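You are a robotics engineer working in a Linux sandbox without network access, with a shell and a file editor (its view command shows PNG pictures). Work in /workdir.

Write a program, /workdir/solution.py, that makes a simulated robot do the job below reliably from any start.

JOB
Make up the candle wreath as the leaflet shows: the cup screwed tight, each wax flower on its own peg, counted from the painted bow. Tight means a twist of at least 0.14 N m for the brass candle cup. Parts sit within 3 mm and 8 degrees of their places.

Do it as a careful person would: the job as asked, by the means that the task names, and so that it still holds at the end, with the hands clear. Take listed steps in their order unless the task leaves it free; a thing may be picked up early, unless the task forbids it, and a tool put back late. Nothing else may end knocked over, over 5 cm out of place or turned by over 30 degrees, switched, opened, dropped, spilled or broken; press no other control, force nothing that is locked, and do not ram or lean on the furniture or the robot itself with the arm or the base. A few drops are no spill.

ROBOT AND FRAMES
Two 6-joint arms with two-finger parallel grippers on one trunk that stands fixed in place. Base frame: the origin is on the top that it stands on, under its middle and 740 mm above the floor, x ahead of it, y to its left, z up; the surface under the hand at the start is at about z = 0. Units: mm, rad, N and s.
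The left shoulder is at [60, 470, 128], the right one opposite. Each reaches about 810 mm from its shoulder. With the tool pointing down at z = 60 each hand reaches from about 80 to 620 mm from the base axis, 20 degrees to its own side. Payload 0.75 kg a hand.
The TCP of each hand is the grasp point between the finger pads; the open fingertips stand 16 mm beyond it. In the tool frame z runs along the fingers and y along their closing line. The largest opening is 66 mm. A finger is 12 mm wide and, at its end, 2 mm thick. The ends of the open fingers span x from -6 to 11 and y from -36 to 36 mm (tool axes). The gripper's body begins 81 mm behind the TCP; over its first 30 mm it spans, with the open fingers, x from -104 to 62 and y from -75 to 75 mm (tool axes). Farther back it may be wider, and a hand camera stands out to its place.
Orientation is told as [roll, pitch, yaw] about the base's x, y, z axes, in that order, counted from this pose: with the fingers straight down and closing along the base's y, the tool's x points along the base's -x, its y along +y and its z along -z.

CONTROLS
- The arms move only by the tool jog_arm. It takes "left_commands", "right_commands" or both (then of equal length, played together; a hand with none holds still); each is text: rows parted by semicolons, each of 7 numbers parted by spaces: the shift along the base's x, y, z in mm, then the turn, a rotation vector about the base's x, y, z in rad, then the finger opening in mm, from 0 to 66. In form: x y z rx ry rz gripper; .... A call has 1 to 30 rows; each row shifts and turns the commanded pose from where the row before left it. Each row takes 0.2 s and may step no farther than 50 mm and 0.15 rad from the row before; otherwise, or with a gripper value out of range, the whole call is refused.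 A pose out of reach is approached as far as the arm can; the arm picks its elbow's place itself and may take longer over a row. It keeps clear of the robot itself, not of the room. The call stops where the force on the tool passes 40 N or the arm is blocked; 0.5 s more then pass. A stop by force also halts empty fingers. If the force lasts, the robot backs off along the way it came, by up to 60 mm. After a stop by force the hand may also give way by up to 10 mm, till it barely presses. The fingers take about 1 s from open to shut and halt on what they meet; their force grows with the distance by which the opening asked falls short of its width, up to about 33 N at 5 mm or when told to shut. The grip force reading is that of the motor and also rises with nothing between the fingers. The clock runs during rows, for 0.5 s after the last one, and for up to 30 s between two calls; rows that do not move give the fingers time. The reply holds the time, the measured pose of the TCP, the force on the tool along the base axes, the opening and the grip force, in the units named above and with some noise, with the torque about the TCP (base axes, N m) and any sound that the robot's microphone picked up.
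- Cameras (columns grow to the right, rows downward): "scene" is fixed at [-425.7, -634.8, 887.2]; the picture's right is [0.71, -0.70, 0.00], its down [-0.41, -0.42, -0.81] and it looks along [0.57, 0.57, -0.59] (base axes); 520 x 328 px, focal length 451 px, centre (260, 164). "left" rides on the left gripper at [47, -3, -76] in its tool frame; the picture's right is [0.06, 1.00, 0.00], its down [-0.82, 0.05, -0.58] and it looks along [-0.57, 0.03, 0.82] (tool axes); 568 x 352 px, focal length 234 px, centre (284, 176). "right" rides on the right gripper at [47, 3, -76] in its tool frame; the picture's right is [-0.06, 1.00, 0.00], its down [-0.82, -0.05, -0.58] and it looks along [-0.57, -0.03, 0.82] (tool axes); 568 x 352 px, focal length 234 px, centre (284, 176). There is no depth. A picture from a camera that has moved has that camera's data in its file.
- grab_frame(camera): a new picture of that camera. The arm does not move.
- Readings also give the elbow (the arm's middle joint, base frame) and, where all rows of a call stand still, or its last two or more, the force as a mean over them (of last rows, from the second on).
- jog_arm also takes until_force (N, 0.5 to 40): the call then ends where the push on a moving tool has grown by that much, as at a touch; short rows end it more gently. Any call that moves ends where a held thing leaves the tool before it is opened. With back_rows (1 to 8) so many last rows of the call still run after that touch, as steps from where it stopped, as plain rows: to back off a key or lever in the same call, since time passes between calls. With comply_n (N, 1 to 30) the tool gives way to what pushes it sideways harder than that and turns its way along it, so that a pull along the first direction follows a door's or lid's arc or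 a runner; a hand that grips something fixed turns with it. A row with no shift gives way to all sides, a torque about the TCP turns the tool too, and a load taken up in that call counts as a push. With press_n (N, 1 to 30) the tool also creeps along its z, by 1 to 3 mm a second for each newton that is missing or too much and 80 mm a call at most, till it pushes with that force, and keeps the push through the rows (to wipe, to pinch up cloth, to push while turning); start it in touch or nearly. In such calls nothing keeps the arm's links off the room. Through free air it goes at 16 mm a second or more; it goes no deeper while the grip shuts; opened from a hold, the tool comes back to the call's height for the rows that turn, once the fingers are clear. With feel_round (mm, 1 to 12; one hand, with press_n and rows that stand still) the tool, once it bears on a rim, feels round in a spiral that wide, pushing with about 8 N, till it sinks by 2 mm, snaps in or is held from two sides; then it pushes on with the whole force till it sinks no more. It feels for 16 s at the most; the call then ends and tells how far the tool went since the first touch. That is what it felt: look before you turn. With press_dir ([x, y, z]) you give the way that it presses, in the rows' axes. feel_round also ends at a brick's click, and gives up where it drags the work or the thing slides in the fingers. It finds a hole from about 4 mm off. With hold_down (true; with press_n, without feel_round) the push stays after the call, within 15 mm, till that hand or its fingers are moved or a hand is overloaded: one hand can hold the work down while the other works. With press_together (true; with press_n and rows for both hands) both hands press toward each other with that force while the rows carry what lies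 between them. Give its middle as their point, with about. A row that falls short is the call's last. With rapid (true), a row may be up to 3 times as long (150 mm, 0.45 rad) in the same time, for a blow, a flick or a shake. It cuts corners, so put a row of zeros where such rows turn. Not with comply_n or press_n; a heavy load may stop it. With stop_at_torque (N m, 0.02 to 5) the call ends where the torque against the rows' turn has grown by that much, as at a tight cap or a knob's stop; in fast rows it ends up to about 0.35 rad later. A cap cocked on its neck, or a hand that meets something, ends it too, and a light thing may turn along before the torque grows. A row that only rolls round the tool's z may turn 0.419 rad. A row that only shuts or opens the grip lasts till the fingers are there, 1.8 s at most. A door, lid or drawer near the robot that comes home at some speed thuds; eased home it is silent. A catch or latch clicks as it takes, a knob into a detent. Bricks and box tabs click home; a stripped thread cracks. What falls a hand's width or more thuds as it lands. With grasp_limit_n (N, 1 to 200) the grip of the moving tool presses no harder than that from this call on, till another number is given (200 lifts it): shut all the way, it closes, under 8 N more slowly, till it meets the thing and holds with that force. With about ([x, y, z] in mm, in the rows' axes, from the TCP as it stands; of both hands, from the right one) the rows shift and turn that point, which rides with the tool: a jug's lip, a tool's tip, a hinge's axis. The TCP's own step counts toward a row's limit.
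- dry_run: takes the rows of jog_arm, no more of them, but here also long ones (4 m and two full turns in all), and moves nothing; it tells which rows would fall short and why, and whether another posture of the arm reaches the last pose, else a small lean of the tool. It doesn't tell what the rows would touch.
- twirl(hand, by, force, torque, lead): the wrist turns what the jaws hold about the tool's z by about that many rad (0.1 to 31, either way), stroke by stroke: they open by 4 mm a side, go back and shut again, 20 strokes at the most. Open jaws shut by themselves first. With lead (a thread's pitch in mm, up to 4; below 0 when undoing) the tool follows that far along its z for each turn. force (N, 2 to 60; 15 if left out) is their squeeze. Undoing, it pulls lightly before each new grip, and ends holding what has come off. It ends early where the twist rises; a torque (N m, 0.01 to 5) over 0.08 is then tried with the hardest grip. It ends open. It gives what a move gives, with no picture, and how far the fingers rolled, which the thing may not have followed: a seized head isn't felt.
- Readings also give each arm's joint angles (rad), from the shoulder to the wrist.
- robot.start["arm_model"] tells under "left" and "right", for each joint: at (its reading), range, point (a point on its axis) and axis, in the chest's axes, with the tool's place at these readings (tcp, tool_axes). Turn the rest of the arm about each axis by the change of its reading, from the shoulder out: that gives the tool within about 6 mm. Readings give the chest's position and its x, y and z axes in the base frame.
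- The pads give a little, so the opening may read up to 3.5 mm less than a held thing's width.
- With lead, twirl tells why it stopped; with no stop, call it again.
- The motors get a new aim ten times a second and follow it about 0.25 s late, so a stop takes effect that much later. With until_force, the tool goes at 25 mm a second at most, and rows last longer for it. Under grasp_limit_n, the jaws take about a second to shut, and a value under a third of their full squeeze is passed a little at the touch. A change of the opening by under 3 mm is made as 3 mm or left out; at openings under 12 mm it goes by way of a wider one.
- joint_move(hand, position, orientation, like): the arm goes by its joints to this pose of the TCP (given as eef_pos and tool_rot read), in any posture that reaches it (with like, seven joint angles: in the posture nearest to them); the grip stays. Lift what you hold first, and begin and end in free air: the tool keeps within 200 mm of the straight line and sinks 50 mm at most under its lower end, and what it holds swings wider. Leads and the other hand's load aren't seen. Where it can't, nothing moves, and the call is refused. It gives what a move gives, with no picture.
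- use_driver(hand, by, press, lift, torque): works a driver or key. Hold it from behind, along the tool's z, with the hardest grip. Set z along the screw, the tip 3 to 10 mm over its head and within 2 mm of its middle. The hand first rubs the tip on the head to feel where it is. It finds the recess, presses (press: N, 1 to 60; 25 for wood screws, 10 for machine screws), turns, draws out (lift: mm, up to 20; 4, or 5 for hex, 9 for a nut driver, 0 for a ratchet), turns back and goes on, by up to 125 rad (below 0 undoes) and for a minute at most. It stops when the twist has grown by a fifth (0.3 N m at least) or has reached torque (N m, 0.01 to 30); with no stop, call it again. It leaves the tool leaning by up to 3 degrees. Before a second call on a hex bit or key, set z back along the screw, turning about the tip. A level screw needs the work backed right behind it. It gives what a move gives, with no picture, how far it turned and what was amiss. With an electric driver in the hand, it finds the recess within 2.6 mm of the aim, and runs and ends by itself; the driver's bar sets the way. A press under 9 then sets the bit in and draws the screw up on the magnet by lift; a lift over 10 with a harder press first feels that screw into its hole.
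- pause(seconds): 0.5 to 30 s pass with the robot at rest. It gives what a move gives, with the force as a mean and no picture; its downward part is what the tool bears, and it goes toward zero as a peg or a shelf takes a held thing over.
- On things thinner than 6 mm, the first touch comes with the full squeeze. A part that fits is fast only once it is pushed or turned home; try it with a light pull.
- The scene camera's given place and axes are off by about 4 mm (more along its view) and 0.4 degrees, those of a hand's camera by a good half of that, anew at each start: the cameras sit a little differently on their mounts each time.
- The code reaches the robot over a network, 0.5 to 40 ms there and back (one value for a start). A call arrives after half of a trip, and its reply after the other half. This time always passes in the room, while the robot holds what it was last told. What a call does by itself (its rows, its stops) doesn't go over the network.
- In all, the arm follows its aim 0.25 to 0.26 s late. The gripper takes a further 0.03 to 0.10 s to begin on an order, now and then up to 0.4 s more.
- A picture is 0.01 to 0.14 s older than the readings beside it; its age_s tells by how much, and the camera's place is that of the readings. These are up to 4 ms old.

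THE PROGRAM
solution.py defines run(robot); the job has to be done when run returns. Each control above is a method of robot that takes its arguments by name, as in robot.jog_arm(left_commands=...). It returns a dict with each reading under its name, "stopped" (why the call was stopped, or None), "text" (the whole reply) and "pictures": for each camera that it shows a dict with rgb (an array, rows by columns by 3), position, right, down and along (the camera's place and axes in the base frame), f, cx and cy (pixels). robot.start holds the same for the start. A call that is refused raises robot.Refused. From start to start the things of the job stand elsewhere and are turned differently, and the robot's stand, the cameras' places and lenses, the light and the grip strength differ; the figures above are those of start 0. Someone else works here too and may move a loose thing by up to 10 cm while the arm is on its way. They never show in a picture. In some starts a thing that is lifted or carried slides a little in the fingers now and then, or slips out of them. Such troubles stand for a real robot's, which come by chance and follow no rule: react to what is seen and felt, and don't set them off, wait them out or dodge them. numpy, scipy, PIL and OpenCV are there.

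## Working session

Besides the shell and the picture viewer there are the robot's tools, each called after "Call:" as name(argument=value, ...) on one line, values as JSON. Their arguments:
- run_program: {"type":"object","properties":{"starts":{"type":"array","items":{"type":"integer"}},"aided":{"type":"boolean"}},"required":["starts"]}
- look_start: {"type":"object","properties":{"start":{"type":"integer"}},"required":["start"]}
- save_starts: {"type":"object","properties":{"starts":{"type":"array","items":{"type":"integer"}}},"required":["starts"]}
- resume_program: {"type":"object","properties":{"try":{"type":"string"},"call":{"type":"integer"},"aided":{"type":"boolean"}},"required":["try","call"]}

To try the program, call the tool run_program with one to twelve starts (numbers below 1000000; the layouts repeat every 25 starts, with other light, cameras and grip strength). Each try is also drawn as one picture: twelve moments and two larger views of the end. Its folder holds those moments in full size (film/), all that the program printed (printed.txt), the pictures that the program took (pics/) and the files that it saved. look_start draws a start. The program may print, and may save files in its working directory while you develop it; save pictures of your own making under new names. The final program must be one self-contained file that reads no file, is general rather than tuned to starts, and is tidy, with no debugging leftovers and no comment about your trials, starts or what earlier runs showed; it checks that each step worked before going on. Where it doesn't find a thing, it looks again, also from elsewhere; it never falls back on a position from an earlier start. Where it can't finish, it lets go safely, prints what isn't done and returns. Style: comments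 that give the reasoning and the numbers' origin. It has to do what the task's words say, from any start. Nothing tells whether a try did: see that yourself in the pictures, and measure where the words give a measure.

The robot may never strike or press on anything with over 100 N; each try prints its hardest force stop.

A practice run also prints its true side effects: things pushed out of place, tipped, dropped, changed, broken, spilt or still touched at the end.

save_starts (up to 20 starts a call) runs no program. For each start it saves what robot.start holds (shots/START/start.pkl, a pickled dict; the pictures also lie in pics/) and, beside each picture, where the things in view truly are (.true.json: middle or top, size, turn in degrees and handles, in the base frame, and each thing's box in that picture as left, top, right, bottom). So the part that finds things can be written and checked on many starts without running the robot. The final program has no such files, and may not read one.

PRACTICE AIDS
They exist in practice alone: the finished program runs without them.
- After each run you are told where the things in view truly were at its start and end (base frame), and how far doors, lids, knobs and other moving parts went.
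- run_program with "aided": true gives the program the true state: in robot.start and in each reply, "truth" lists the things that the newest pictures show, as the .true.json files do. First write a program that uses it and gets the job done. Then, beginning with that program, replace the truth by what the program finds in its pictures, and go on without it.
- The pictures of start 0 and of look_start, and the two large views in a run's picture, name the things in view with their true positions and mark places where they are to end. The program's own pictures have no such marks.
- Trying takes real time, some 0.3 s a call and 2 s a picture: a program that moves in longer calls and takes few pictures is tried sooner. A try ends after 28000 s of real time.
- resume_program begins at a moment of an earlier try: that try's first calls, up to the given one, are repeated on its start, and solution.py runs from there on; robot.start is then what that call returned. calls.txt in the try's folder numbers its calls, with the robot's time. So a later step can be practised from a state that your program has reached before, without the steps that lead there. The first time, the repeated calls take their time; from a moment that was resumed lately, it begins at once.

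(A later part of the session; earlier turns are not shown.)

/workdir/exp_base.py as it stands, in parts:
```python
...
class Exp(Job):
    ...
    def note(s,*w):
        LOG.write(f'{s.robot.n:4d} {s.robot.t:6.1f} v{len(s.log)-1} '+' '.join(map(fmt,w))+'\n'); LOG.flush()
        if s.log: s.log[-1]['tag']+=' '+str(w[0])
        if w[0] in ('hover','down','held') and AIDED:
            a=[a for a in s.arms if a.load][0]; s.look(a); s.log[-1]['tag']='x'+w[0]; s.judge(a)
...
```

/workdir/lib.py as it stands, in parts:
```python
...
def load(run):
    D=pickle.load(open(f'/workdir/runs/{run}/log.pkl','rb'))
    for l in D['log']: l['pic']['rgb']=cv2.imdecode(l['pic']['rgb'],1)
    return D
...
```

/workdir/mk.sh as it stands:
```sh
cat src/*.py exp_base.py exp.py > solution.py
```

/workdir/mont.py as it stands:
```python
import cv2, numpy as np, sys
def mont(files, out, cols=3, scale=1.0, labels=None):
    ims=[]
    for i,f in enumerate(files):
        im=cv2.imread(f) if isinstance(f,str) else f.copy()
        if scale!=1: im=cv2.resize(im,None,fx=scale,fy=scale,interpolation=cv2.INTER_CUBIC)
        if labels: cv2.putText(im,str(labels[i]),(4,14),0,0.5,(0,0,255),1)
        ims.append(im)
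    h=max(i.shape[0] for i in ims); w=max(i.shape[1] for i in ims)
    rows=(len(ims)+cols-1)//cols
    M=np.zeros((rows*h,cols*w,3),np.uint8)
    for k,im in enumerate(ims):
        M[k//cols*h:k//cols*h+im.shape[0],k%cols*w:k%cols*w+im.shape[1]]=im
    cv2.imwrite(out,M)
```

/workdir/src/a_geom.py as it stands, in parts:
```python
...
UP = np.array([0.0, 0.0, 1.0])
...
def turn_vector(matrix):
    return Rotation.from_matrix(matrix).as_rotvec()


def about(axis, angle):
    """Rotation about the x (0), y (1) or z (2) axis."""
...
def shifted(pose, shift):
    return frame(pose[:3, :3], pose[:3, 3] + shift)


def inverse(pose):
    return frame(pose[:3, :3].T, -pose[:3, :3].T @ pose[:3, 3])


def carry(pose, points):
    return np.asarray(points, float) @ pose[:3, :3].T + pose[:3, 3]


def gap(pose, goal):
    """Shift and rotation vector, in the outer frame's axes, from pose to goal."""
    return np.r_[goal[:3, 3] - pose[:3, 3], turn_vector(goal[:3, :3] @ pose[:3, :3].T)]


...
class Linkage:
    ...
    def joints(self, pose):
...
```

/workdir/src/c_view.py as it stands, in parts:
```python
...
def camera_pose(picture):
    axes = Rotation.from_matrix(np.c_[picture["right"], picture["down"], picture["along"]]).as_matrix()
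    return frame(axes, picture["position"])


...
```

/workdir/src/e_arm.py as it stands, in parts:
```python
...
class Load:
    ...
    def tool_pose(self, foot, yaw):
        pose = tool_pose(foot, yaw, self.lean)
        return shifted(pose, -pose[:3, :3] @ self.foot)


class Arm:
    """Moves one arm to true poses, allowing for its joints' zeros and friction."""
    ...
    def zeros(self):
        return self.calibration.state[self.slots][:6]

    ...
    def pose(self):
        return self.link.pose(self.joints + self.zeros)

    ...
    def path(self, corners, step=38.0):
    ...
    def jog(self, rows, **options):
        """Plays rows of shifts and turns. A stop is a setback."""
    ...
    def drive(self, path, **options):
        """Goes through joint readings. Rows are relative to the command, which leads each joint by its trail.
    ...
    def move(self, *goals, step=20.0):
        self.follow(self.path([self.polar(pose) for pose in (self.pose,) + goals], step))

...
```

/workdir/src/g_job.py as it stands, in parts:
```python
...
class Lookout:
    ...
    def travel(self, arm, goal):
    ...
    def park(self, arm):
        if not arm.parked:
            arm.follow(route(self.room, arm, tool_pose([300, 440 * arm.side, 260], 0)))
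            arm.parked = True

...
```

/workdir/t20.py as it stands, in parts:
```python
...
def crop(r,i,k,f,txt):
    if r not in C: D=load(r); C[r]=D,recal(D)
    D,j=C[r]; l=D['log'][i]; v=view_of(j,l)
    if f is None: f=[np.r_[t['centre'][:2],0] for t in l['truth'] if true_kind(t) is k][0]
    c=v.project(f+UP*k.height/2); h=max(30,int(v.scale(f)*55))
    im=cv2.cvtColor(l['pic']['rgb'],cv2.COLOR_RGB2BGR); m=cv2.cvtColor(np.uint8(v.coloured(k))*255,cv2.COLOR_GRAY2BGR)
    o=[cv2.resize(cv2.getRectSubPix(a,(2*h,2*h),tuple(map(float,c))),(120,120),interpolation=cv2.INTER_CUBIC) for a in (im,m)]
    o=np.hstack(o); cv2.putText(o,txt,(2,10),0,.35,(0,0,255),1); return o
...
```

Call:
run_program(starts=[1], aided=true)

```text
start 1: the program ran to its end; ended at 182 s after 138 calls; force stops 0; side effects: wreath cup is still touched; picture: runs/014_start1/film.png
truly, at the start (base frame, mm): wreath board middle [272.0, 52.0, 15.0], turned -98.0 degrees; wreath rose middle [320.0, 316.0, 20.0], turned 145.0 degrees; wreath succulent middle [34.0, -188.0, 15.0], turned -150.0 degrees; wreath peony middle [345.0, -358.0, 16.0], turned 94.0 degrees; wreath daisy middle [356.0, 226.0, 10.0], turned 39.0 degrees; wreath succulent middle [277.0, 414.0, 15.0], turned -156.0 degrees; wreath rose middle [260.0, -200.0, 20.0], turned 79.0 degrees; wreath blossom middle [72.0, 148.0, 12.0], turned -50.0 degrees; wreath succulent middle [114.0, 83.0, 15.0], turned 107.0 degrees; wreath peony middle [236.0, 253.0, 16.0], turned 69.0 degrees; pillar candle middle [167.0, -126.0, 39.0], turned -8.0 degrees; china drip ring middle [422.0, 435.0, 6.0], turned 177.0 degrees; brass candle cup middle [343.0, -131.0, 13.0], turned 13.0 degrees; candle wreath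 leaflet middle [529.0, 135.0, 133.0], turned -97.0 degrees; tall upright middle [365.0, -537.0, 107.0], turned -90.0 degrees; short upright middle [315.0, -537.0, 65.0], turned -90.0 degrees
truly, at the end (base frame, mm): wreath board middle [272.0, 52.0, 15.0], turned -98.0 degrees; wreath rose middle [320.0, 316.0, 20.0], turned 145.0 degrees; wreath succulent middle [34.0, -188.0, 15.0], turned -150.0 degrees; wreath peony middle [345.0, -358.0, 16.0], turned 94.0 degrees; wreath daisy middle [356.0, 226.0, 10.0], turned 39.0 degrees; wreath succulent middle [277.0, 414.0, 15.0], turned -156.0 degrees; wreath rose middle [260.0, -200.0, 20.0], turned 79.0 degrees; wreath blossom middle [72.0, 148.0, 12.0], turned -50.0 degrees; wreath succulent middle [114.0, 83.0, 15.0], turned 107.0 degrees; wreath peony middle [236.0, 253.0, 16.0], turned 69.0 degrees; pillar candle middle [167.0, -126.0, 39.0], turned -8.0 degrees; china drip ring middle [422.0, 435.0, 6.0], turned 177.0 degrees; brass candle cup middle [370.0, -221.0, 18.0], turned 5.0 degrees; short upright middle [315.0, -537.0, 65.0], turned -90.0 degrees; upright block middle [340.0, -565.0, 12.0], turned -90.0 degrees; header sign middle [190.0, -550.0, 31.0], turned -90.0 degrees
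cup on the stud the arm doesn't come to rest where it should
cup on the stud the cup didn't go down onto its seat
Traceback (most recent call last):
  File "solution.py", line 1242, in experiment
    try: x.fit(seat)
         ~~~~~^^^^^^
  File "solution.py", line 1149, in fit
    self.place(arm, seat)
    ~~~~~~~~~~^^^^^^^^^^^
  File "solution.py", line 1118, in place
    raise Setback(f"the {kind.name} didn't go down onto its seat")
<run_path>.Setback: the cup didn't go down onto its seat

During handling of the above exception, another exception occurred:

Traceback (most recent call last):
  File "solution.py", line 1214, in run
    try: experiment(x)
         ~~~~~~~~~~^^^
  File "solution.py", line 1246, in experiment
    if a.load: x.put_aside(a,(a,0))
               ~~~~~~~~~~~^^^^^^^^^
  File "solution.py", line 1099, in put_aside
    self.set_down(arm, part.foot, yaw, 2, 8)
    ~~~~~~~~~~~~~^^^^^^^^^^^^^^^^^^^^^^^^^^^
  File "solution.py", line 1081, in set_down
    arm.settle(hover, point, tolerance=0.4, height=2.5)
    ~~~~~~~~~~^^^^^^^^^^^^^^^^^^^^^^^^^^^^^^^^^^^^^^^^^
  File "solution.py", line 757, in settle
    raise Setback("the arm doesn't come to rest where it should")
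<run_path>.Setback: the arm doesn't come to rest where it should
```

```bash
cd /workdir && cut -c1-250 runs/014_start1/log.txt; sed -n 62,80p runs/014_start1/calls.txt | cut -c1-200
```

```text
   3    6.9 v-1 glance [263.    46.     2.99] 0.75
   6   19.9 v1 learn [-10.69   5.9   -1.03] 0.70 0.89 True
   8   22.4 v2 learn [ 5.55  4.23 -1.95] 0.82 0.83 True
  10   28.0 v3 learn [-0.12 -2.64 -1.6 ] 0.81 0.94 True
  12   31.3 v4 learn [-2.24 -2.79 -1.73] 0.81 0.82 True
  14   34.2 v5 learn [-1.41  1.88 -2.82] 0.81 0.74 True
  16   37.2 v6 learn [-0.96  0.05 -0.69] 0.79 1.00 True
  18   40.9 v7 learn [-48.  -48.   -5.7] 0.00 0.00 False
  20   43.5 v8 learn [ 1.54 -2.06 -0.02] 0.86 0.38 True
  24   53.0 v9 learn [-10.11   0.04  -1.6 ] 0.77 0.67 True
  26   55.7 v10 learn [ 1.05 -1.61 -2.24] 0.88 0.76 True
  28   59.0 v11 learn [-1.42  0.27 -0.62] 0.88 0.83 True
  30   63.6 v12 learn [-1.41 -0.69  0.08] 0.84 0.74 True
  32   66.7 v13 learn [-3.39 -0.42 -1.43] 0.86 0.77 True
  35   74.3 v14 learn [ 0.08 -0.   -2.83] 0.85 0.68 True
  37   76.5 v15 learn [-4. -2.  0.] 0.96 0.26 False
  39   79.9 v16 learn [-48.  -48.   -5.7] 0.00 0.00 False
  41   82.5 v17 learn [-6. -2.  0.] 1.12 0.13 False
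  41   82.5 v17 map [('succulent', array([121.,  82.]), 1.2), ('daisy', array([367., 225.]), 1.2), ('blossom', array([ 82., 146.]), np.float64(0.7)), ('candle', array([ 168., -132.]), 1.2), ('rose', array([330., 316.]), 1.2), ('peony', array([246., 2
  41   82.5 v17 PLAN cup on the stud right 0.00 1.87 direct
  43   85.3 v18 above 0.00 [ 1.43 -0.42  0.  ] 1.20
  45   86.8 v19 above 0.00 [ 0.88 -0.69  0.  ] 1.20
  52   92.5 v20 beside [-1.88  1.62  0.  ] 0.92 dz -0.54
  55   95.2 v21 held [-0.1  -1.48 28.42] 0.93 44.60
          truth: off seat [  74. -185.] foot z 0.0 (est -0.5) tilt 0 board [ 272.     52.   -188.01] F [4.3, 4.1, 0.1]
  58  101.3 v23 board [-2.  0.  0.] 0.92 0.40
  58  101.3 v23 seat [0.53 0.39 0.  ]
  60  102.7 v24 board [ 1. -1.  0.] 0.85 0.31
  60  102.7 v24 seat [-0.41  0.07  0.  ]
  73  113.6 v24 SETBACK the arm doesn't come to rest where it should
  80  125.0 v25 hover [0.08 0.2  5.03]
          truth: off seat [  96. -273.] foot z 5.0 (est 5.1) tilt 1 board [ 272.     52.   -188.01] F [1.7, 1.4, 1.1]
  89  131.4 v26 down -8.36 [ 4.11  3.3  -8.36]
          truth: off seat [  98. -272.] foot z 0.0 (est -8.3) tilt 0 board [ 272.     52.   -188.01] F [3.0, 2.7, 7.3]
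  93  136.0 v28 review [278.65  47.29 170.26] 0.82 1.00
  93  136.0 v28 PLAN cup on the stud right 0.00 1.66 direct
  95  139.2 v29 above 0.00 [-1.38  0.36  0.  ] 1.20
  97  140.6 v30 above 0.00 [-0.07 -0.69  0.  ] 1.20
 100  143.2 v31 beside [ 0.75 -0.62  0.  ] 0.91 dz 0.50
 104  146.5 v32 held [-1.25 -1.   26.9 ] 0.92 44.60
          truth: off seat [  98. -273.] foot z 0.0 (est 0.5) tilt 0 board [ 272.     52.   -188.01] F [5.5, 4.8, 0.4]
 107  152.9 v34 board [0. 2. 0.] 0.90 0.41
 107  152.9 v34 seat [1.17 1.83 0.  ]
 109  154.3 v35 board [1. 1. 0.] 0.82 0.31
 109  154.3 v35 seat [-0.53  0.48  0.  ]
 117  161.4 v35 hover [ 0.06 -0.09  8.94]
          truth: off seat [2. 1.] foot z 33.0 (est 32.4) tilt 0 board [ 272.     52.   -188.01] F [1.5, 3.8, -4.2]
 122  164.5 v36 down 5.45 [-0.27  1.58  7.25]
          truth: off seat [2. 2.] foot z 32.0 (est 31.5) tilt 0 board [ 272.     52.   -188.01] F [-3.2, -8.9, -3.3]
 123  164.5 v37 SETBACK the cup didn't go down onto its seat
62 105.3 s jog_arm
63 106.1 s jog_arm
64 106.8 s jog_arm
65 107.6 s jog_arm
66 108.3 s jog_arm
67 109.1 s jog_arm
68 109.8 s jog_arm
69 110.6 s jog_arm
70 111.3 s jog_arm
71 112.1 s jog_arm
72 112.8 s jog_arm
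73 113.6 s jog_arm
74 119.7 s jog_arm
75 119.8 s grab_frame
76 122.0 s jog_arm
77 122.7 s jog_arm
78 123.5 s jog_arm
79 124.2 s jog_arm
80 125.0 s jog_arm
```

```bash
cd /workdir && cat >> lib.py <<'E'
def bgr(l): return cv2.cvtColor(l['pic']['rgb'],cv2.COLOR_RGB2BGR)
def pics(run,idx,out='v/a.png',cols=3,crop=None,scale=1):
    D=load(run); L=D['log']
    I=[bgr(L[i]) if crop is None else bgr(L[i])[crop[0]:crop[1],crop[2]:crop[3]] for i in idx]
    mont(I,out,cols,scale,labels=[f"{i} {L[i]['tag']}" for i in idx])
E
python3 -c "
from lib import *
pics('014_start1',[19,20,21,24,25,26,34,35,36],crop=(0,260,84,484),scale=1.3)"
```

```text
(no output)
```

View /workdir/v/a.png

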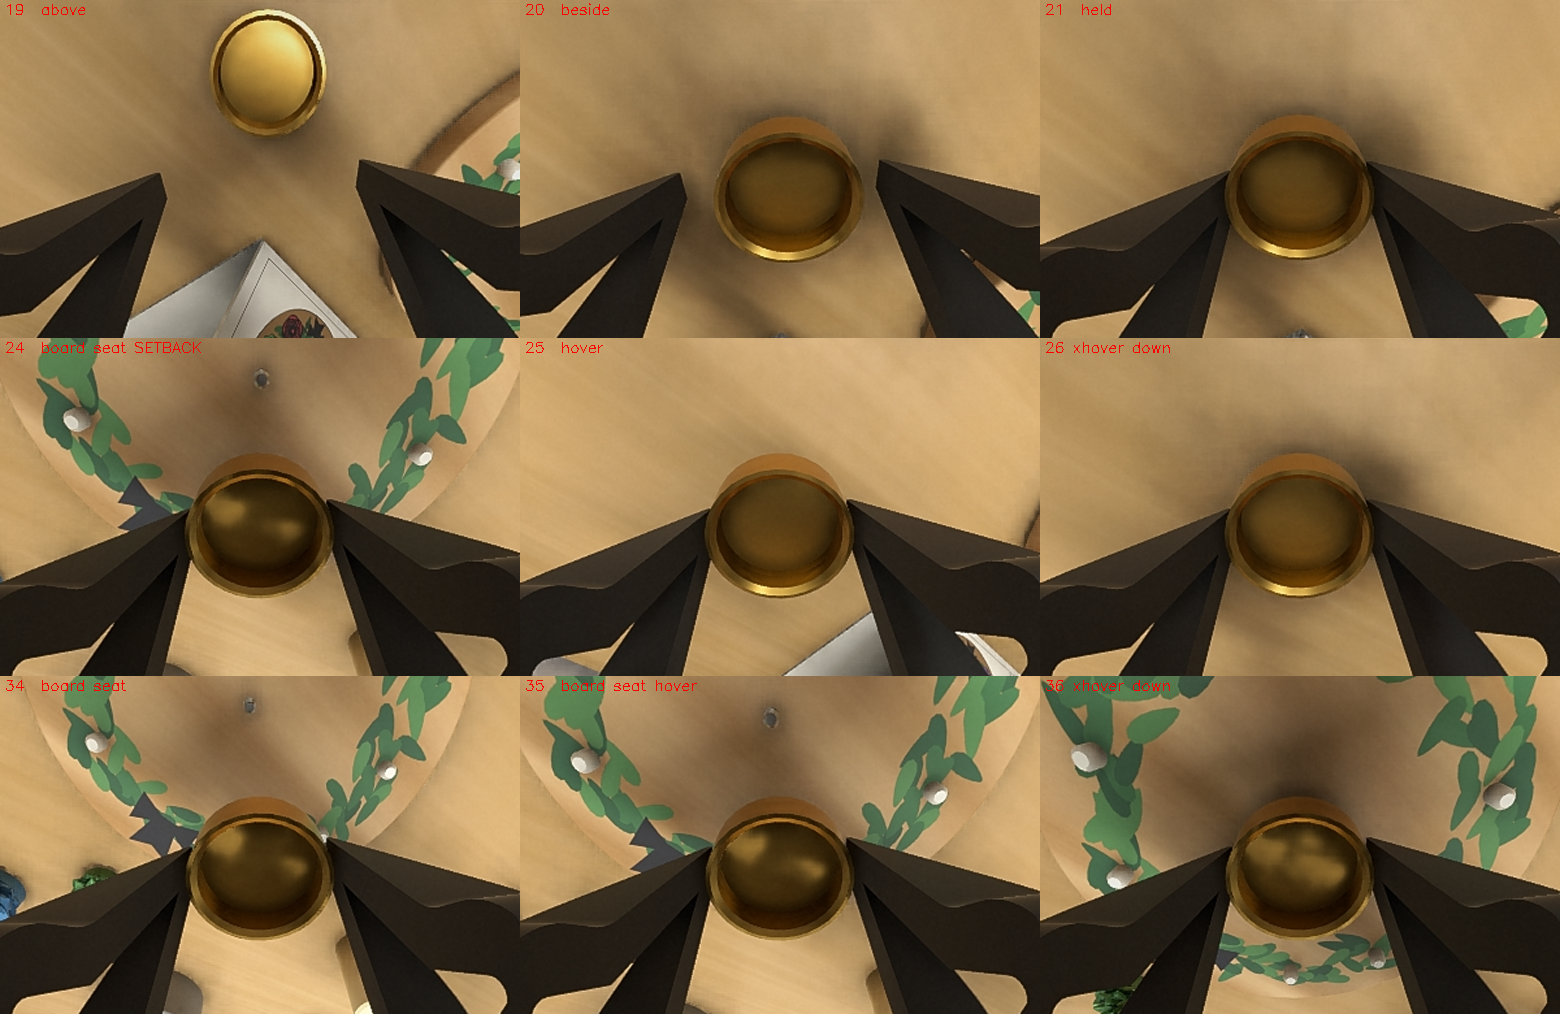

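```bash
cd /workdir && python3 -c "
from lib import *
pics('014_start1',[26,27],crop=(0,260,84,484),scale=1.3)
D=load('014_start1')
for i in (26,27): print(D['log'][i]['joints']*1000,D['log'][i]['tool'][:3,3],D['log'][i]['width'])
"
cat >> exp_base.py <<'E'
_drive=Arm.drive
def traced(a,path,**o):
    q0=a.joints.copy(); pt=a.load.foot if a.load else np.zeros(3); p0=carry(a.pose,pt); t0=a.trail.copy()
    r=_drive(a,path,**o)
    if TRACE:
        want=carry(a.link.pose(path[-1]+a.zeros),pt)
        LOG.write(f"      d{len(path):2d} asked {np.round((path[-1]-q0)*1e3).astype(int)} short {np.round((path[-1]-a.joints)*1e3).astype(int)} trail0 {np.round(t0*1e3).astype(int)} xyz asked {np.round(want-p0,1)} got {np.round(carry(a.pose,pt)-p0,1)} F {np.round(a.reply[a.hand+'_force']).astype(int)}\n")
    return r
Arm.drive=traced
TRACE=True
E
sh mk.sh
```

```text
[682.94 484.42 101.48 -15.97 964.97  45.28] [ 372.71 -224.41   33.53] 44.6
[681.96 515.96 105.77 -14.24 916.93  40.71] [ 376.52 -221.47   20.11] 43.5
```

View /workdir/v/a.png

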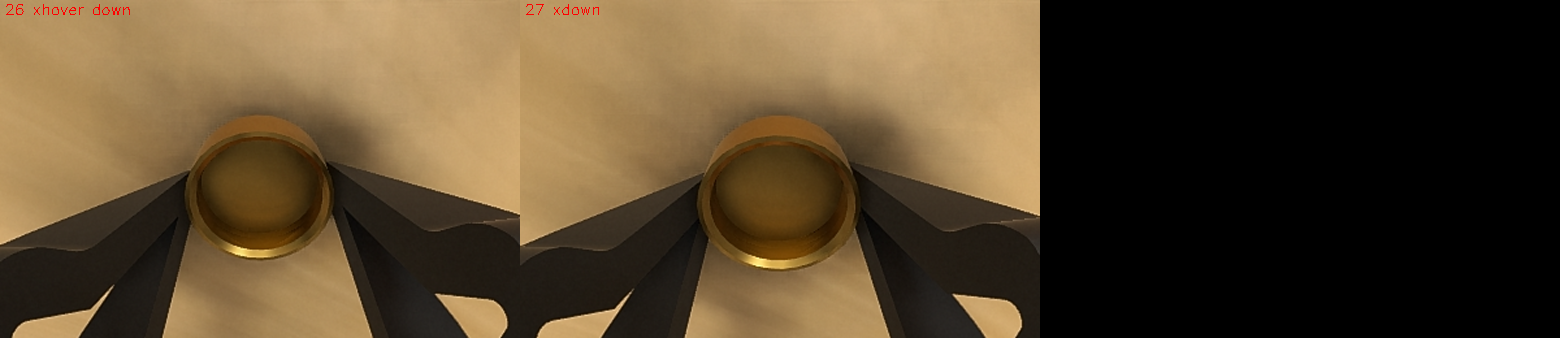

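Call:
run_program(starts=[1], aided=true)

```text
start 1: the program ran to its end; ended at 728 s after 772 calls; force stops 0; side effects: wreath flower0 is still touched; picture: runs/015_start1/film.png
truly, at the start (base frame, mm): wreath board middle [272.0, 52.0, 15.0], turned -98.0 degrees; wreath rose middle [320.0, 316.0, 20.0], turned 145.0 degrees; wreath succulent middle [34.0, -188.0, 15.0], turned -150.0 degrees; wreath peony middle [345.0, -358.0, 16.0], turned 94.0 degrees; wreath daisy middle [356.0, 226.0, 10.0], turned 39.0 degrees; wreath succulent middle [277.0, 414.0, 15.0], turned -156.0 degrees; wreath rose middle [260.0, -200.0, 20.0], turned 79.0 degrees; wreath blossom middle [72.0, 148.0, 12.0], turned -50.0 degrees; wreath succulent middle [114.0, 83.0, 15.0], turned 107.0 degrees; wreath peony middle [236.0, 253.0, 16.0], turned 69.0 degrees; pillar candle middle [167.0, -126.0, 39.0], turned -8.0 degrees; china drip ring middle [422.0, 435.0, 6.0], turned 177.0 degrees; brass candle cup middle [343.0, -131.0, 13.0], turned 13.0 degrees; candle wreath leaflet middle [529.0, 135.0, 133.0], turned -97.0 degrees; tall upright middle [365.0, -537.0, 107.0], turned -90.0 degrees; short upright middle [315.0, -537.0, 65.0], turned -90.0 degrees
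truly, at the end (base frame, mm): wreath board middle [273.0, 49.0, 15.0], turned -100.0 degrees; wreath rose middle [94.0, 78.0, 25.0], turned 96.0 degrees; wreath succulent middle [239.0, -20.0, 35.0], turned -177.0 degrees; wreath peony middle [286.0, -27.0, 36.0], turned 92.0 degrees; wreath daisy middle [327.0, -6.0, 30.0], turned 121.0 degrees; wreath succulent middle [320.0, 202.0, 15.0], turned 174.0 degrees; wreath rose middle [296.0, -147.0, 20.0], turned 81.0 degrees; wreath blossom middle [72.0, 148.0, 12.0], turned -50.0 degrees; wreath succulent middle [349.0, 36.0, 35.0], turned 61.0 degrees; wreath peony middle [236.0, 253.0, 16.0], turned 69.0 degrees; pillar candle middle [167.0, -126.0, 39.0], turned -8.0 degrees; china drip ring middle [422.0, 435.0, 6.0], turned 177.0 degrees; brass candle cup middle [277.0, 64.0, 38.0], turned 157.0 degrees; tall upright middle [365.0, -537.0, 107.0], turned -90.0 degrees; short upright middle [315.0, -537.0, 65.0], turned -90.0 degrees; tall upright middle [365.0, -593.0, 107.0], turned -90.0 degrees
cup on the stud the arm doesn't come to rest where it should
rose on peg 1 the rose didn't go down onto its seat
rose on peg 1 the rose didn't go down onto its seat
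rose on peg 1 the rose didn't go down onto its seat
succulent on peg 5 the succulent didn't go down onto its seat
succulent on peg 5 the succulent didn't go down onto its seat
rose on peg 6 the rose didn't go down onto its seat
rose on peg 6 the rose didn't go down onto its seat
Traceback (most recent call last):
  File "solution.py", line 1252, in experiment
    try: x.fit(seat)
         ~~~~~^^^^^^
  File "solution.py", line 1149, in fit
    self.place(arm, seat)
    ~~~~~~~~~~^^^^^^^^^^^
  File "solution.py", line 1118, in place
    raise Setback(f"the {kind.name} didn't go down onto its seat")
<run_path>.Setback: the rose didn't go down onto its seat

During handling of the above exception, another exception occurred:

Traceback (most recent call last):
  File "solution.py", line 1214, in run
    try: experiment(x)
         ~~~~~~~~~~^^^
  File "solution.py", line 1256, in experiment
    if a.load: x.put_aside(a,(a,0))
               ~~~~~~~~~~~^^^^^^^^^
  File "solution.py", line 1099, in put_aside
    self.set_down(arm, part.foot, yaw, 2, 8)
    ~~~~~~~~~~~~~^^^^^^^^^^^^^^^^^^^^^^^^^^^
  File "solution.py", line 1081, in set_down
    arm.settle(hover, point, tolerance=0.4, height=2.5)
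    ~~~~~~~~~~^^^^^^^^^^^^^^^^^^^^^^^^^^^^^^^^^^^^^^^^^
  File "solution.py", line 757, in settle
    raise Setback("the arm doesn't come to rest where it should")
<run_path>.Setback: the arm doesn't come to rest where it should
```

```bash
cd /workdir && awk '/PLAN cup/{c++} c==1' runs/015_start1/log.txt | cut -c1-200 | sed 's/  */ /g' | head -62
```

```text
 41 82.3 v17 PLAN cup on the stud right 0.00 1.96 direct
 d12 asked [ 594 569 -272 -141 -577 -443] short [ 1 4 -29 -4 14 3] trail0 [ 2 9 -1 -1 -3 -2] xyz asked [ 65.3 259.1 -151.3] got [ 61.9 255.2 -157.8] F [-2 -2 2]
 43 85.6 v18 above 0.00 [2.38 0.04 0. ] 1.20
 d 4 asked [ -4 60 -12 -3 -59 3] short [ 9 6 -10 2 2 4] trail0 [ 3 9 -6 -1 3 0] xyz asked [ 10.2 8.1 -24.4] got [ 12.2 3.2 -24.3] F [1 0 2]
 45 87.0 v19 above 0.00 [-1.05 1.64 0. ] 1.20
 d 5 asked [ 14 -35 163 3 -131 10] short [-2 -4 -8 2 5 -9] trail0 [ 3 9 -4 1 -1 2] xyz asked [-20.2 -12.4 -29.2] got [-22. -13.4 -33.3] F [1 1 3]
 d 1 asked [ 0 -9 0 -4 -6 0] short [-1 -9 -1 -4 2 6] trail0 [ 1 5 -2 1 2 -2] xyz asked [1.8 1. 4.1] got [0.6 1.3 0. ] F [ 1 3 -1]
 d 1 asked [ 0 -9 0 -6 1 0] short [ 1 -8 -1 0 7 -2] trail0 [ 0 -9 -3 -1 0 2] xyz asked [ 1.2 -0.3 4.1] got [ 1.7 -0.2 0.2] F [ 5 6 -4]
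 d 2 asked [ -3 29 15 8 -38 -5] short [ 2 11 -9 3 5 4] trail0 [ 0 -9 -4 -1 3 1] xyz asked [ -0.5 -0. -17.1] got [ -0.3 -1.7 -14.4] F [1 1 3]
 d 1 asked [ 0 6 0 7 -9 0] short [ 0 -3 0 1 -5 0] trail0 [-1 9 -3 1 2 1] xyz asked [-0.2 1.7 -2.7] got [-1. 0.4 -4. ] F [-2 -1 2]
 d 1 asked [ 0 0 0 1 -7 0] short [ 0 -1 1 -1 4 -7] trail0 [-1 6 -4 1 -3 1] xyz asked [0.8 1.3 0. ] got [ 1.5 2. -0.2] F [1 0 2]
 d 1 asked [ 0 -3 0 0 7 0] short [ 0 -4 0 0 2 1] trail0 [-1 5 -2 1 1 -2] xyz asked [-0.7 -0.7 1.5] got [-0.6 -0.6 -0.3] F [ 3 2 -2]
 d 1 asked [ 0 -4 0 0 3 0] short [ 0 -3 -2 0 -5 0] trail0 [-1 -9 -2 0 3 -1] xyz asked [-0.1 -0.1 1.8] got [-1.5 -1.6 -0. ] F [ 1 1 -3]
 d 1 asked [ 0 -4 0 -1 -8 0] short [ 1 -3 2 0 -7 1] trail0 [-1 -9 -4 0 -2 -1] xyz asked [1.4 1.4 1.9] got [0.9 0.6 1. ] F [ 1 1 -2]
 55 95.2 v20 beside [0. 0. 0.] 0.89 dz 0.00
 d 1 asked [ 0 0 0 0 -8 0] short [ 0 -2 4 0 5 -1] trail0 [ 0 -9 -2 -1 -3 -1] xyz asked [1. 1.2 0. ] got [2.3 2.8 0.2] F [ 3 4 -1]
 d 1 asked [ 0 0 0 0 11 0] short [ 0 1 -1 0 6 0] trail0 [ 0 -9 2 -1 3 -2] xyz asked [-1.4 -1.6 -0. ] got [-0.8 -1. 0.2] F [ 4 4 -3]
 59 98.5 v21 held [ 0.86 -2.26 26.73] 0.92 44.90
 truth: off seat [ 72. -184.] foot z 0.0 (est 0.0) tilt 0 board [ 272. 52. -188.01] F [4.5, 4.4, 0.0]
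 d27 asked [ 350 238 -733 1 515 -2569] short [ 7 -77 141 -13 -119 5] trail0 [ 0 -8 1 -1 3 -1] xyz asked [-104.4 165.3 92. ] got [-103. 166.6 92.7] F [ -5 -14 -4]
 62 104.8 v23 board [-2. 0. 0.] 0.89 0.39
 62 104.8 v23 seat [-0.36 0.77 0. ]
 d 3 asked [ 11 -62 173 -10 -160 10] short [ -4 -45 6 -3 -3 4] trail0 [ 3 -9 6 -1 -3 2] xyz asked [ -4. 0. -18.4] got [ -7.3 -1.1 -40.8] F [ 6 17 -1]
 64 106.0 v24 board [8. 1. 0.] 0.77 0.36
 64 106.0 v24 seat [-0.26 -1.03 0. ]
 d 5 asked [ -44 125 -173 -5 4 -35] short [ -5 3 40 -4 -28 -5] trail0 [-1 -9 6 -1 -3 2] xyz asked [ 35.5 21.4 -17.4] got [33.6 26.2 -3.6] F [2 4 1]
 d 2 asked [ -5 3 40 -4 -28 -5] short [ -4 1 -20 1 8 -5] trail0 [-2 -6 6 -1 -3 -2] xyz asked [ 1.9 -4.8 -13.8] got [ -1.2 -6.8 -19.2] F [-1 1 2]
 d 1 asked [ 0 -10 0 -9 -10 0] short [ 0 -13 3 -5 6 2] trail0 [-3 9 -6 0 3 -2] xyz asked [3. 2.1 5.5] got [ 2.5 3.3 -1. ] F [ 2 6 -2]
 d 1 asked [ 0 -11 0 -4 9 0] short [ 7 -10 1 0 0 2] trail0 [-3 -9 -3 -1 3 -1] xyz asked [ 0.5 -1.2 6.4] got [ 3.9 -3.3 1. ] F [ 0 0 -5]
 d 2 asked [ 3 -1 -15 9 15 -1] short [2 2 0 6 4 3] trail0 [ 3 -9 -2 -1 3 1] xyz asked [-3.3 2.1 5.4] got [-0.8 2. 6.1] F [ 1 1 -6]
 d 1 asked [ 0 0 0 11 4 0] short [-1 0 5 3 -1 4] trail0 [ 3 -7 -6 1 3 0] xyz asked [-2.6 0.2 0. ] got [-2.2 1.1 1.6] F [-1 -1 -6]
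 d 1 asked [0 0 0 0 4 0] short [-1 -2 5 -1 -3 -1] trail0 [ 2 -7 -1 1 2 2] xyz asked [-0.4 -0.9 -0. ] got [-0.8 -0.3 0.6] F [ 1 4 -5]
 d 1 asked [ 0 5 0 -3 0 0] short [-1 6 -8 -3 6 -1] trail0 [ 1 -9 4 0 0 1] xyz asked [ 0.4 -0.6 -2.9] got [-0.6 -0.3 -1.7] F [4 9 1]
 d 1 asked [ 0 0 0 -5 0 0] short [-2 2 -8 0 2 -1] trail0 [ 1 9 -4 -1 3 0] xyz asked [ 1. -0.3 -0. ] got [-0.4 -1.1 -1.1] F [ -5 -10 -4]
 d 1 asked [ 0 0 0 -4 -6 0] short [ 1 -1 17 -4 -10 1] trail0 [-1 9 -6 -1 3 -1] xyz asked [1.4 0.8 0. ] got [1.6 2.8 4.4] F [-1 -4 0]
 d 1 asked [ 0 8 0 -3 5 0] short [-1 7 -2 0 10 -1] trail0 [-1 8 6 -1 -3 0] xyz asked [-0.1 -2. -4.5] got [ 0.5 0.5 -0.8] F [-1 0 1]
 d 1 asked [ 0 7 0 -2 9 0] short [ 0 -6 0 4 -10 1] trail0 [-1 9 4 -1 3 -1] xyz asked [-0.6 -2.5 -3.7] got [-0.8 -5.4 -6.9] F [ -5 -12 -3]
 d 1 asked [ 0 -6 0 4 -10 0] short [ 1 -7 3 2 -9 -1] trail0 [-1 3 4 1 -3 0] xyz asked [0.2 2.9 3.2] got [-0. 0.7 0. ] F [ 1 1 -3]
 77 117.3 v24 SETBACK the arm doesn't come to rest where it should
 d27 asked [-512 -576 774 7 -227 2604] short [-19 -53 82 24 -95 -25] trail0 [-1 -9 6 1 -3 -2] xyz asked [ 121.6 -256.6 61.3] got [ 121. -253.2 62.6] F [ 8 6 -1]
 d 8 asked [ -12 -29 359 25 -406 -17] short [ 5 21 -5 -5 -10 -1] trail0 [-3 -9 6 1 -3 -2] xyz asked [-24.1 -18.4 -86.4] got [-24.7 -20.2 -79.3] F [0 1 2]
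 d 1 asked [ 0 18 0 6 -16 0] short [ -1 4 -11 6 8 -9] trail0 [ 2 9 1 -1 -3 1] xyz asked [ 0.5 1.8 -7.1] got [-0.5 -0. -8.2] F [1 0 1]
 d 1 asked [ 0 0 0 4 -9 0] short [ 1 -3 -3 -1 9 0] trail0 [ 1 9 -6 1 3 -2] xyz asked [1.1 1.9 0. ] got [ 1.6 2.2 -1.6] F [0 1 2]
 d 1 asked [ 0 -7 0 1 6 0] short [ 0 -6 -1 -4 6 1] trail0 [ 2 6 -6 0 3 -2] xyz asked [-0.5 -0.3 2.7] got [-0.9 0.4 -0.1] F [ 2 3 -4]
 d 1 asked [ 0 -7 0 -4 5 0] short [ 0 -4 0 -4 -3 6] trail0 [ 2 -9 -6 -1 3 -1] xyz asked [ 0.3 -0.7 2.8] got [-1. -0.6 1.4] F [ 4 4 -6]
 d 1 asked [ 0 0 0 -4 -5 0] short [ 0 4 0 -4 -3 -2] trail0 [ 2 -9 -6 -1 -1 2] xyz asked [ 1.3 -0. 0. ] got [0.5 0.6 1.5] F [ 6 5 -4]
 d 1 asked [ 0 0 0 -5 -1 0] short [ 1 1 -1 3 1 2] trail0 [ 2 -5 -5 -1 -3 1] xyz asked [ 0.8 -0.6 0. ] got [ 1.2 -1.3 0. ] F [ 3 3 -4]
 d 1 asked [0 0 0 5 0 0] short [-1 -1 0 5 7 -1] trail0 [ 2 -5 -6 1 -2 2] xyz asked [-0.4 0.7 0. ] got [ 1.2 1.2 -0.2] F [ 7 6 -3]
 d 1 asked [0 0 0 3 7 0] short [ 0 1 -1 1 2 -1] trail0 [ 1 -5 -6 1 3 2] xyz asked [-1.6 -0.5 -0.1] got [-1.3 -0.4 0.2] F [ 4 4 -5]
 88 131.8 v25 hover [0.24 0.04 7.12]
 truth: off seat [ 96. -274.] foot z 6.0 (est 7.0) tilt 2 board [ 272. 52. -188.01] F [4.2, 3.8, -5.2]
 d 1 asked [ 0 8 0 0 -6 0] short [ 1 7 2 -6 5 3] trail0 [ 1 -4 -6 1 3 1] xyz asked [ 0.4 0.3 -3. ] got [2.3 2.4 0.4] F [0 1 1]
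 d 1 asked [ 0 7 0 -3 8 0] short [-1 1 0 -1 -1 -4] trail0 [ 3 9 -4 -1 2 2] xyz asked [-1.9 -2.1 -3. ] got [-2.4 -1.8 -2.8] F [-2 -1 0]
 d 1 asked [ 0 8 0 -3 -5 0] short [ 0 1 -1 1 -2 0] trail0 [ 2 9 -4 -1 2 -2] xyz asked [ 0.6 -0.4 -3. ] got [ 0. -1.3 -3. ] F [ 0 -1 2]
 d 1 asked [ 0 8 0 0 -4 0] short [ 0 6 -1 -1 8 1] trail0 [ 2 9 -6 0 -3 -2] xyz asked [-0. -0. -3.] got [ 1.6 1.2 -1. ] F [0 1 4]
 d 1 asked [ 0 8 0 0 -4 0] short [ 0 6 0 0 -1 -4] trail0 [ 2 9 -6 -1 3 -1] xyz asked [-0. -0. -3.] got [ 0.4 0.5 -0.5] F [-1 -2 7]
 95 136.3 v26 down 0.01 [1.02 1.18 0. ]
 truth: off seat [ 96. -273.] foot z 0.0 (est -0.1) tilt 0 board [ 272. 52. -188.01] F [1.0, 0.9, -1.2]
 d11 asked [ 522 266 -1039 -5 1117 -3] short [ 1 9 -28 0 19 4] trail0 [ 2 9 -6 -1 -3 -2] xyz asked [-147.2 167.1 182. ] got [-147.4 166. 178.4] F [ -4 -12 -5]
 99 140.1 v28 review [278.92 48.38 169.36] 0.82 1.00
```

```bash
cd /workdir && cp exp.py exp_full.py && grep -n "stroke\|tighten\|regrip\|truth cup\|#" runs/015_start1/log.txt | sed 's/  */ /g' | cut -c1-190 | head -12; cat > exp.py <<'E'
def experiment(x):
    global TRACE; TRACE=False
    a=x.arms[1]
    for b in x.arms: x.park(b)
    def watch(name,n=12):
        q0=a.joints.copy(); Q=[]
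        for k in range(n):
            r=x.robot.grab_frame(camera=a.hand); q=a.link.joints(camera_pose(r['pictures'][a.hand])@inverse(a.mount)); Q.append((q-q0)*1e3)
        a.joints=q; Q=np.array(Q)
        x.note(name,'\n   sh',np.round(Q[:,1]).astype(int),'el',np.round(Q[:,2]).astype(int),'wp',np.round(Q[:,4]).astype(int))
    for r in (563,450):
        p=a.link.shoulder*[1,1,0]+about(2,1.18)[:,0]*r+UP*60
        G=tool_pose(p,1.18+2.6)
        x.travel(a,shifted(G,UP*60)); x.note('aim-read',turn_vector(a.aim@a.reading[:3,:3].T)*57,'miss',gap(a.pose,shifted(G,UP*60))*[1,1,1,57,57,57]); watch('travel')
        a.move(G); x.note('aim-read',turn_vector(a.aim@a.reading[:3,:3].T)*57,'miss',gap(a.pose,G)*[1,1,1,57,57,57]); watch('down')
        for k in range(6):
            q0=a.joints.copy(); d=np.array([0,0,0,0,.006*(-1)**(k//2),0]); a.drive([a.joints+d]); x.note('step',d[4]*1e3,(a.joints-q0)*1e3); watch('  after',6)
        for k in range(4):
            q0=a.joints.copy(); a.jog([np.zeros(6)]); x.note('still',(a.joints-q0)*1e3)
E
sh mk.sh
```

```text
139: # 136 jog_arm 175.6 stopped in row 4 (right hand): the torque grew by the amount asked; the commanded pose is now the measured one ['stopped in row 4 (right hand): the torque grew by th
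140: 136 175.6 v37 stroke 0 0 p [288.56 50.83 48.06] q6 -2.13 F [4.6, 10.0, 3.6] M [-0.21, 0.05, -0.04] w 44.60 32.80
141: truth cup [281.0, 53.0, 39.0] yaw 154.0 tilt 28 z 13.0 board [273.0, 50.0, 15.0] yaw -99.0 tilt 0 z 0.0
142: 138 177.0 v38 tighten 0 p [289.68 51.72 48.18] q6 -2.12 F [2.3, 5.0, 12.4] M [-0.28, 0.15, 0.0] w 44.60 33.10
143: truth cup [282.0, 54.0, 39.0] yaw 154.0 tilt 29 z 12.0 board [273.0, 50.0, 15.0] yaw -99.0 tilt 0 z 0.0
144: 140 178.4 v39 tighten 1 p [290.39 52.21 46.97] q6 -2.10 F [-0.2, -0.9, 15.1] M [-0.32, 0.1, 0.0] w 44.60 32.00
145: truth cup [282.0, 54.0, 39.0] yaw 152.0 tilt 30 z 12.0 board [273.0, 50.0, 15.0] yaw -99.0 tilt 0 z 0.0
146: 142 179.8 v40 tighten 2 p [290.7 52.61 46.58] q6 -2.09 F [0.9, 2.6, 15.1] M [-0.3, -0.02, 0.01] w 44.60 32.40
147: truth cup [282.0, 55.0, 39.0] yaw 152.0 tilt 30 z 12.0 board [273.0, 50.0, 15.0] yaw -99.0 tilt 0 z 0.0
148: 144 181.2 v41 tighten 3 p [290.9 53.21 46.58] q6 -2.07 F [-1.0, -2.8, 14.1] M [-0.22, 0.1, -0.03] w 44.60 32.20
149: truth cup [283.0, 55.0, 39.0] yaw 151.0 tilt 30 z 12.0 board [273.0, 50.0, 15.0] yaw -99.0 tilt 0 z 0.0
150: 146 182.6 v42 tighten 4 p [291.21 53.21 44.98] q6 -2.06 F [2.4, 3.8, 14.1] M [-0.19, 0.07, -0.03] w 44.40 32.40
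```

Call:
run_program(starts=[1], aided=true)

```text
start 1: the program ran to its end; ended at 18 s after 30 calls; force stops 0; side effects: none; picture: runs/016_start1/film.png
truly, at the start (base frame, mm): wreath board middle [272.0, 52.0, 15.0], turned -98.0 degrees; wreath rose middle [320.0, 316.0, 20.0], turned 145.0 degrees; wreath succulent middle [34.0, -188.0, 15.0], turned -150.0 degrees; wreath peony middle [345.0, -358.0, 16.0], turned 94.0 degrees; wreath daisy middle [356.0, 226.0, 10.0], turned 39.0 degrees; wreath succulent middle [277.0, 414.0, 15.0], turned -156.0 degrees; wreath rose middle [260.0, -200.0, 20.0], turned 79.0 degrees; wreath blossom middle [72.0, 148.0, 12.0], turned -50.0 degrees; wreath succulent middle [114.0, 83.0, 15.0], turned 107.0 degrees; wreath peony middle [236.0, 253.0, 16.0], turned 69.0 degrees; pillar candle middle [167.0, -126.0, 39.0], turned -8.0 degrees; china drip ring middle [422.0, 435.0, 6.0], turned 177.0 degrees; brass candle cup middle [343.0, -131.0, 13.0], turned 13.0 degrees; candle wreath leaflet middle [529.0, 135.0, 133.0], turned -97.0 degrees; tall upright middle [365.0, -537.0, 107.0], turned -90.0 degrees; short upright middle [315.0, -537.0, 65.0], turned -90.0 degrees
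truly, at the end (base frame, mm): wreath board middle [272.0, 52.0, 15.0], turned -98.0 degrees; wreath rose middle [320.0, 316.0, 20.0], turned 145.0 degrees; wreath succulent middle [34.0, -188.0, 15.0], turned -150.0 degrees; wreath peony middle [345.0, -358.0, 16.0], turned 94.0 degrees; wreath daisy middle [356.0, 226.0, 10.0], turned 39.0 degrees; wreath succulent middle [277.0, 414.0, 15.0], turned -156.0 degrees; wreath rose middle [260.0, -200.0, 20.0], turned 79.0 degrees; wreath blossom middle [72.0, 148.0, 12.0], turned -50.0 degrees; wreath succulent middle [114.0, 83.0, 15.0], turned 107.0 degrees; wreath peony middle [236.0, 253.0, 16.0], turned 69.0 degrees; pillar candle middle [167.0, -126.0, 39.0], turned -8.0 degrees; china drip ring middle [422.0, 435.0, 6.0], turned 177.0 degrees; brass candle cup middle [343.0, -131.0, 13.0], turned 13.0 degrees; candle wreath leaflet middle [529.0, 135.0, 133.0], turned -97.0 degrees
Traceback (most recent call last):
  File "solution.py", line 1214, in run
    try: experiment(x)
         ~~~~~~~~~~^^^
  File "solution.py", line 1242, in experiment
    a.move(G); x.note('aim-read',turn_vector(a.aim@a.reading[:3,:3].T)*57,'miss',gap(a.pose,G)*[1,1,1,57,57,57]); watch('down')
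                                                                                                                  ~~~~~^^^^^^^^
  File "solution.py", line 1237, in watch
    x.note(name,'\n   sh',np.round(Q[:,1]).astype(int),'el',np.round(Q[:,2]).astype(int),'wp',np.round(Q[:,4]).astype(int))
    ~~~~~~^^^^^^^^^^^^^^^^^^^^^^^^^^^^^^^^^^^^^^^^^^^^^^^^^^^^^^^^^^^^^^^^^^^^^^^^^^^^^^^^^^^^^^^^^^^^^^^^^^^^^^^^^^^^^^^^^
  File "solution.py", line 1185, in note
    a=[a for a in s.arms if a.load][0]; s.look(a); s.log[-1]['tag']='x'+w[0]; s.judge(a)
      ~~~~~~~~~~~~~~~~~~~~~~~~~~~~~^^^
IndexError: list index out of range
```

```bash
cd /workdir && sed 's/  */ /g' runs/016_start1/log.txt | tr -d '\n' | sed 's/ \([0-9]* [0-9.]* v-1\)/\n\1/g'
```

```text
5 15.0 v-1 aim-read [ 0.8 -0.23 -0.1 ] miss [ 3.56 3.75 13.4 1.15 -0.49 -0.42]
17 15.0 v-1 travel  sh [-16 -16 -16 -16 -16 -16 -16 -16 -16 -16 -16 -16] el [30 30 30 30 30 30 30 30 30 30 30 30] wp [-20 -20 -20 -20 -20 -20 -20 -20 -20 -20 -20 -20]
18 17.0 v-1 aim-read [ 0.6 -0.21 -0.33] miss [ 0.36 -0.65 4.6 0.96 -0.42 -0.36]
30 17.0 v-1 down  sh [-15 -15 -15 -15 -15 -15 -14 -14 -14 -14 -14 -14] el [29 29 29 29 29 29 29 29 29 29 29 29] wp [-21 -21 -21 -21 -21 -21 -21 -21 -21 -21 -21 -21]
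```

```bash
cd /workdir && cat > exp.py <<'E'
def experiment(x):
    global TRACE; TRACE=False
    np.set_printoptions(precision=1)
    a=x.arms[1]
    for b in x.arms: x.park(b)
    def both(name):
        r=x.robot.grab_frame(camera=a.hand); P=camera_pose(r['pictures'][a.hand])@inverse(a.mount); q=a.link.joints(P)
        x.note(name,a.reply['right_eef_pos'],a.reply['right_tool_rot'],a.reply['right_joint angles'],'cam-read',gap(a.reading,P)*[1,1,1,1e3,1e3,1e3],'F',a.reply['right_force'])
        return r
    print({k:v for k,v in both('start').items() if k not in('pictures','truth')}, {k:v for k,v in x.robot.pic.items() if k!='rgb'})
    for r in (563,):
        p=a.link.shoulder*[1,1,0]+about(2,1.18)[:,0]*r+UP*60
        G=tool_pose(p,1.18+2.6)
        x.travel(a,shifted(G,UP*60)); both('travel')
        for k in range(3): a.jog([np.zeros(6)]); both('still')
        a.move(G); both('moved')
        for k in range(3): a.jog([np.zeros(6)]); both('still')
        for k in range(8):
            d=np.array([0,0,0,0,.006*(-1)**(k//2),0]); a.drive([a.joints+d]); both('step')
E
sh mk.sh
```

```text
(no output)
```

Call:
run_program(starts=[1], aided=true)

```text
start 1: the program ran to its end; ended at 28 s after 37 calls; force stops 0; side effects: none; picture: runs/017_start1/film.png
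truly, at the start (base frame, mm): wreath board middle [272.0, 52.0, 15.0], turned -98.0 degrees; wreath rose middle [320.0, 316.0, 20.0], turned 145.0 degrees; wreath succulent middle [34.0, -188.0, 15.0], turned -150.0 degrees; wreath peony middle [345.0, -358.0, 16.0], turned 94.0 degrees; wreath daisy middle [356.0, 226.0, 10.0], turned 39.0 degrees; wreath succulent middle [277.0, 414.0, 15.0], turned -156.0 degrees; wreath rose middle [260.0, -200.0, 20.0], turned 79.0 degrees; wreath blossom middle [72.0, 148.0, 12.0], turned -50.0 degrees; wreath succulent middle [114.0, 83.0, 15.0], turned 107.0 degrees; wreath peony middle [236.0, 253.0, 16.0], turned 69.0 degrees; pillar candle middle [167.0, -126.0, 39.0], turned -8.0 degrees; china drip ring middle [422.0, 435.0, 6.0], turned 177.0 degrees; brass candle cup middle [343.0, -131.0, 13.0], turned 13.0 degrees; candle wreath leaflet middle [529.0, 135.0, 133.0], turned -97.0 degrees; tall upright middle [365.0, -537.0, 107.0], turned -90.0 degrees; short upright middle [315.0, -537.0, 65.0], turned -90.0 degrees
truly, at the end (base frame, mm): wreath board middle [272.0, 52.0, 15.0], turned -98.0 degrees; wreath rose middle [320.0, 316.0, 20.0], turned 145.0 degrees; wreath succulent middle [34.0, -188.0, 15.0], turned -150.0 degrees; wreath peony middle [345.0, -358.0, 16.0], turned 94.0 degrees; wreath daisy middle [356.0, 226.0, 10.0], turned 39.0 degrees; wreath succulent middle [277.0, 414.0, 15.0], turned -156.0 degrees; wreath rose middle [260.0, -200.0, 20.0], turned 79.0 degrees; wreath blossom middle [72.0, 148.0, 12.0], turned -50.0 degrees; wreath succulent middle [114.0, 83.0, 15.0], turned 107.0 degrees; wreath peony middle [236.0, 253.0, 16.0], turned 69.0 degrees; pillar candle middle [167.0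, -126.0, 39.0], turned -8.0 degrees; china drip ring middle [422.0, 435.0, 6.0], turned 177.0 degrees; brass candle cup middle [343.0, -131.0, 13.0], turned 13.0 degrees; candle wreath leaflet middle [529.0, 135.0, 133.0], turned -97.0 degrees
{'stopped': None, 'text': 'taken', 'taken': ''} {'position': array([ 251. , -441.5,  338. ]), 'right': array([0.1, 1. , 0. ]), 'down': array([ 0.8, -0.1,  0.6]), 'along': array([ 0.6, -0. , -0.8]), 'f': 233.9, 'cx': 284.0, 'cy': 176.0, 'age_s': 0.098}
```

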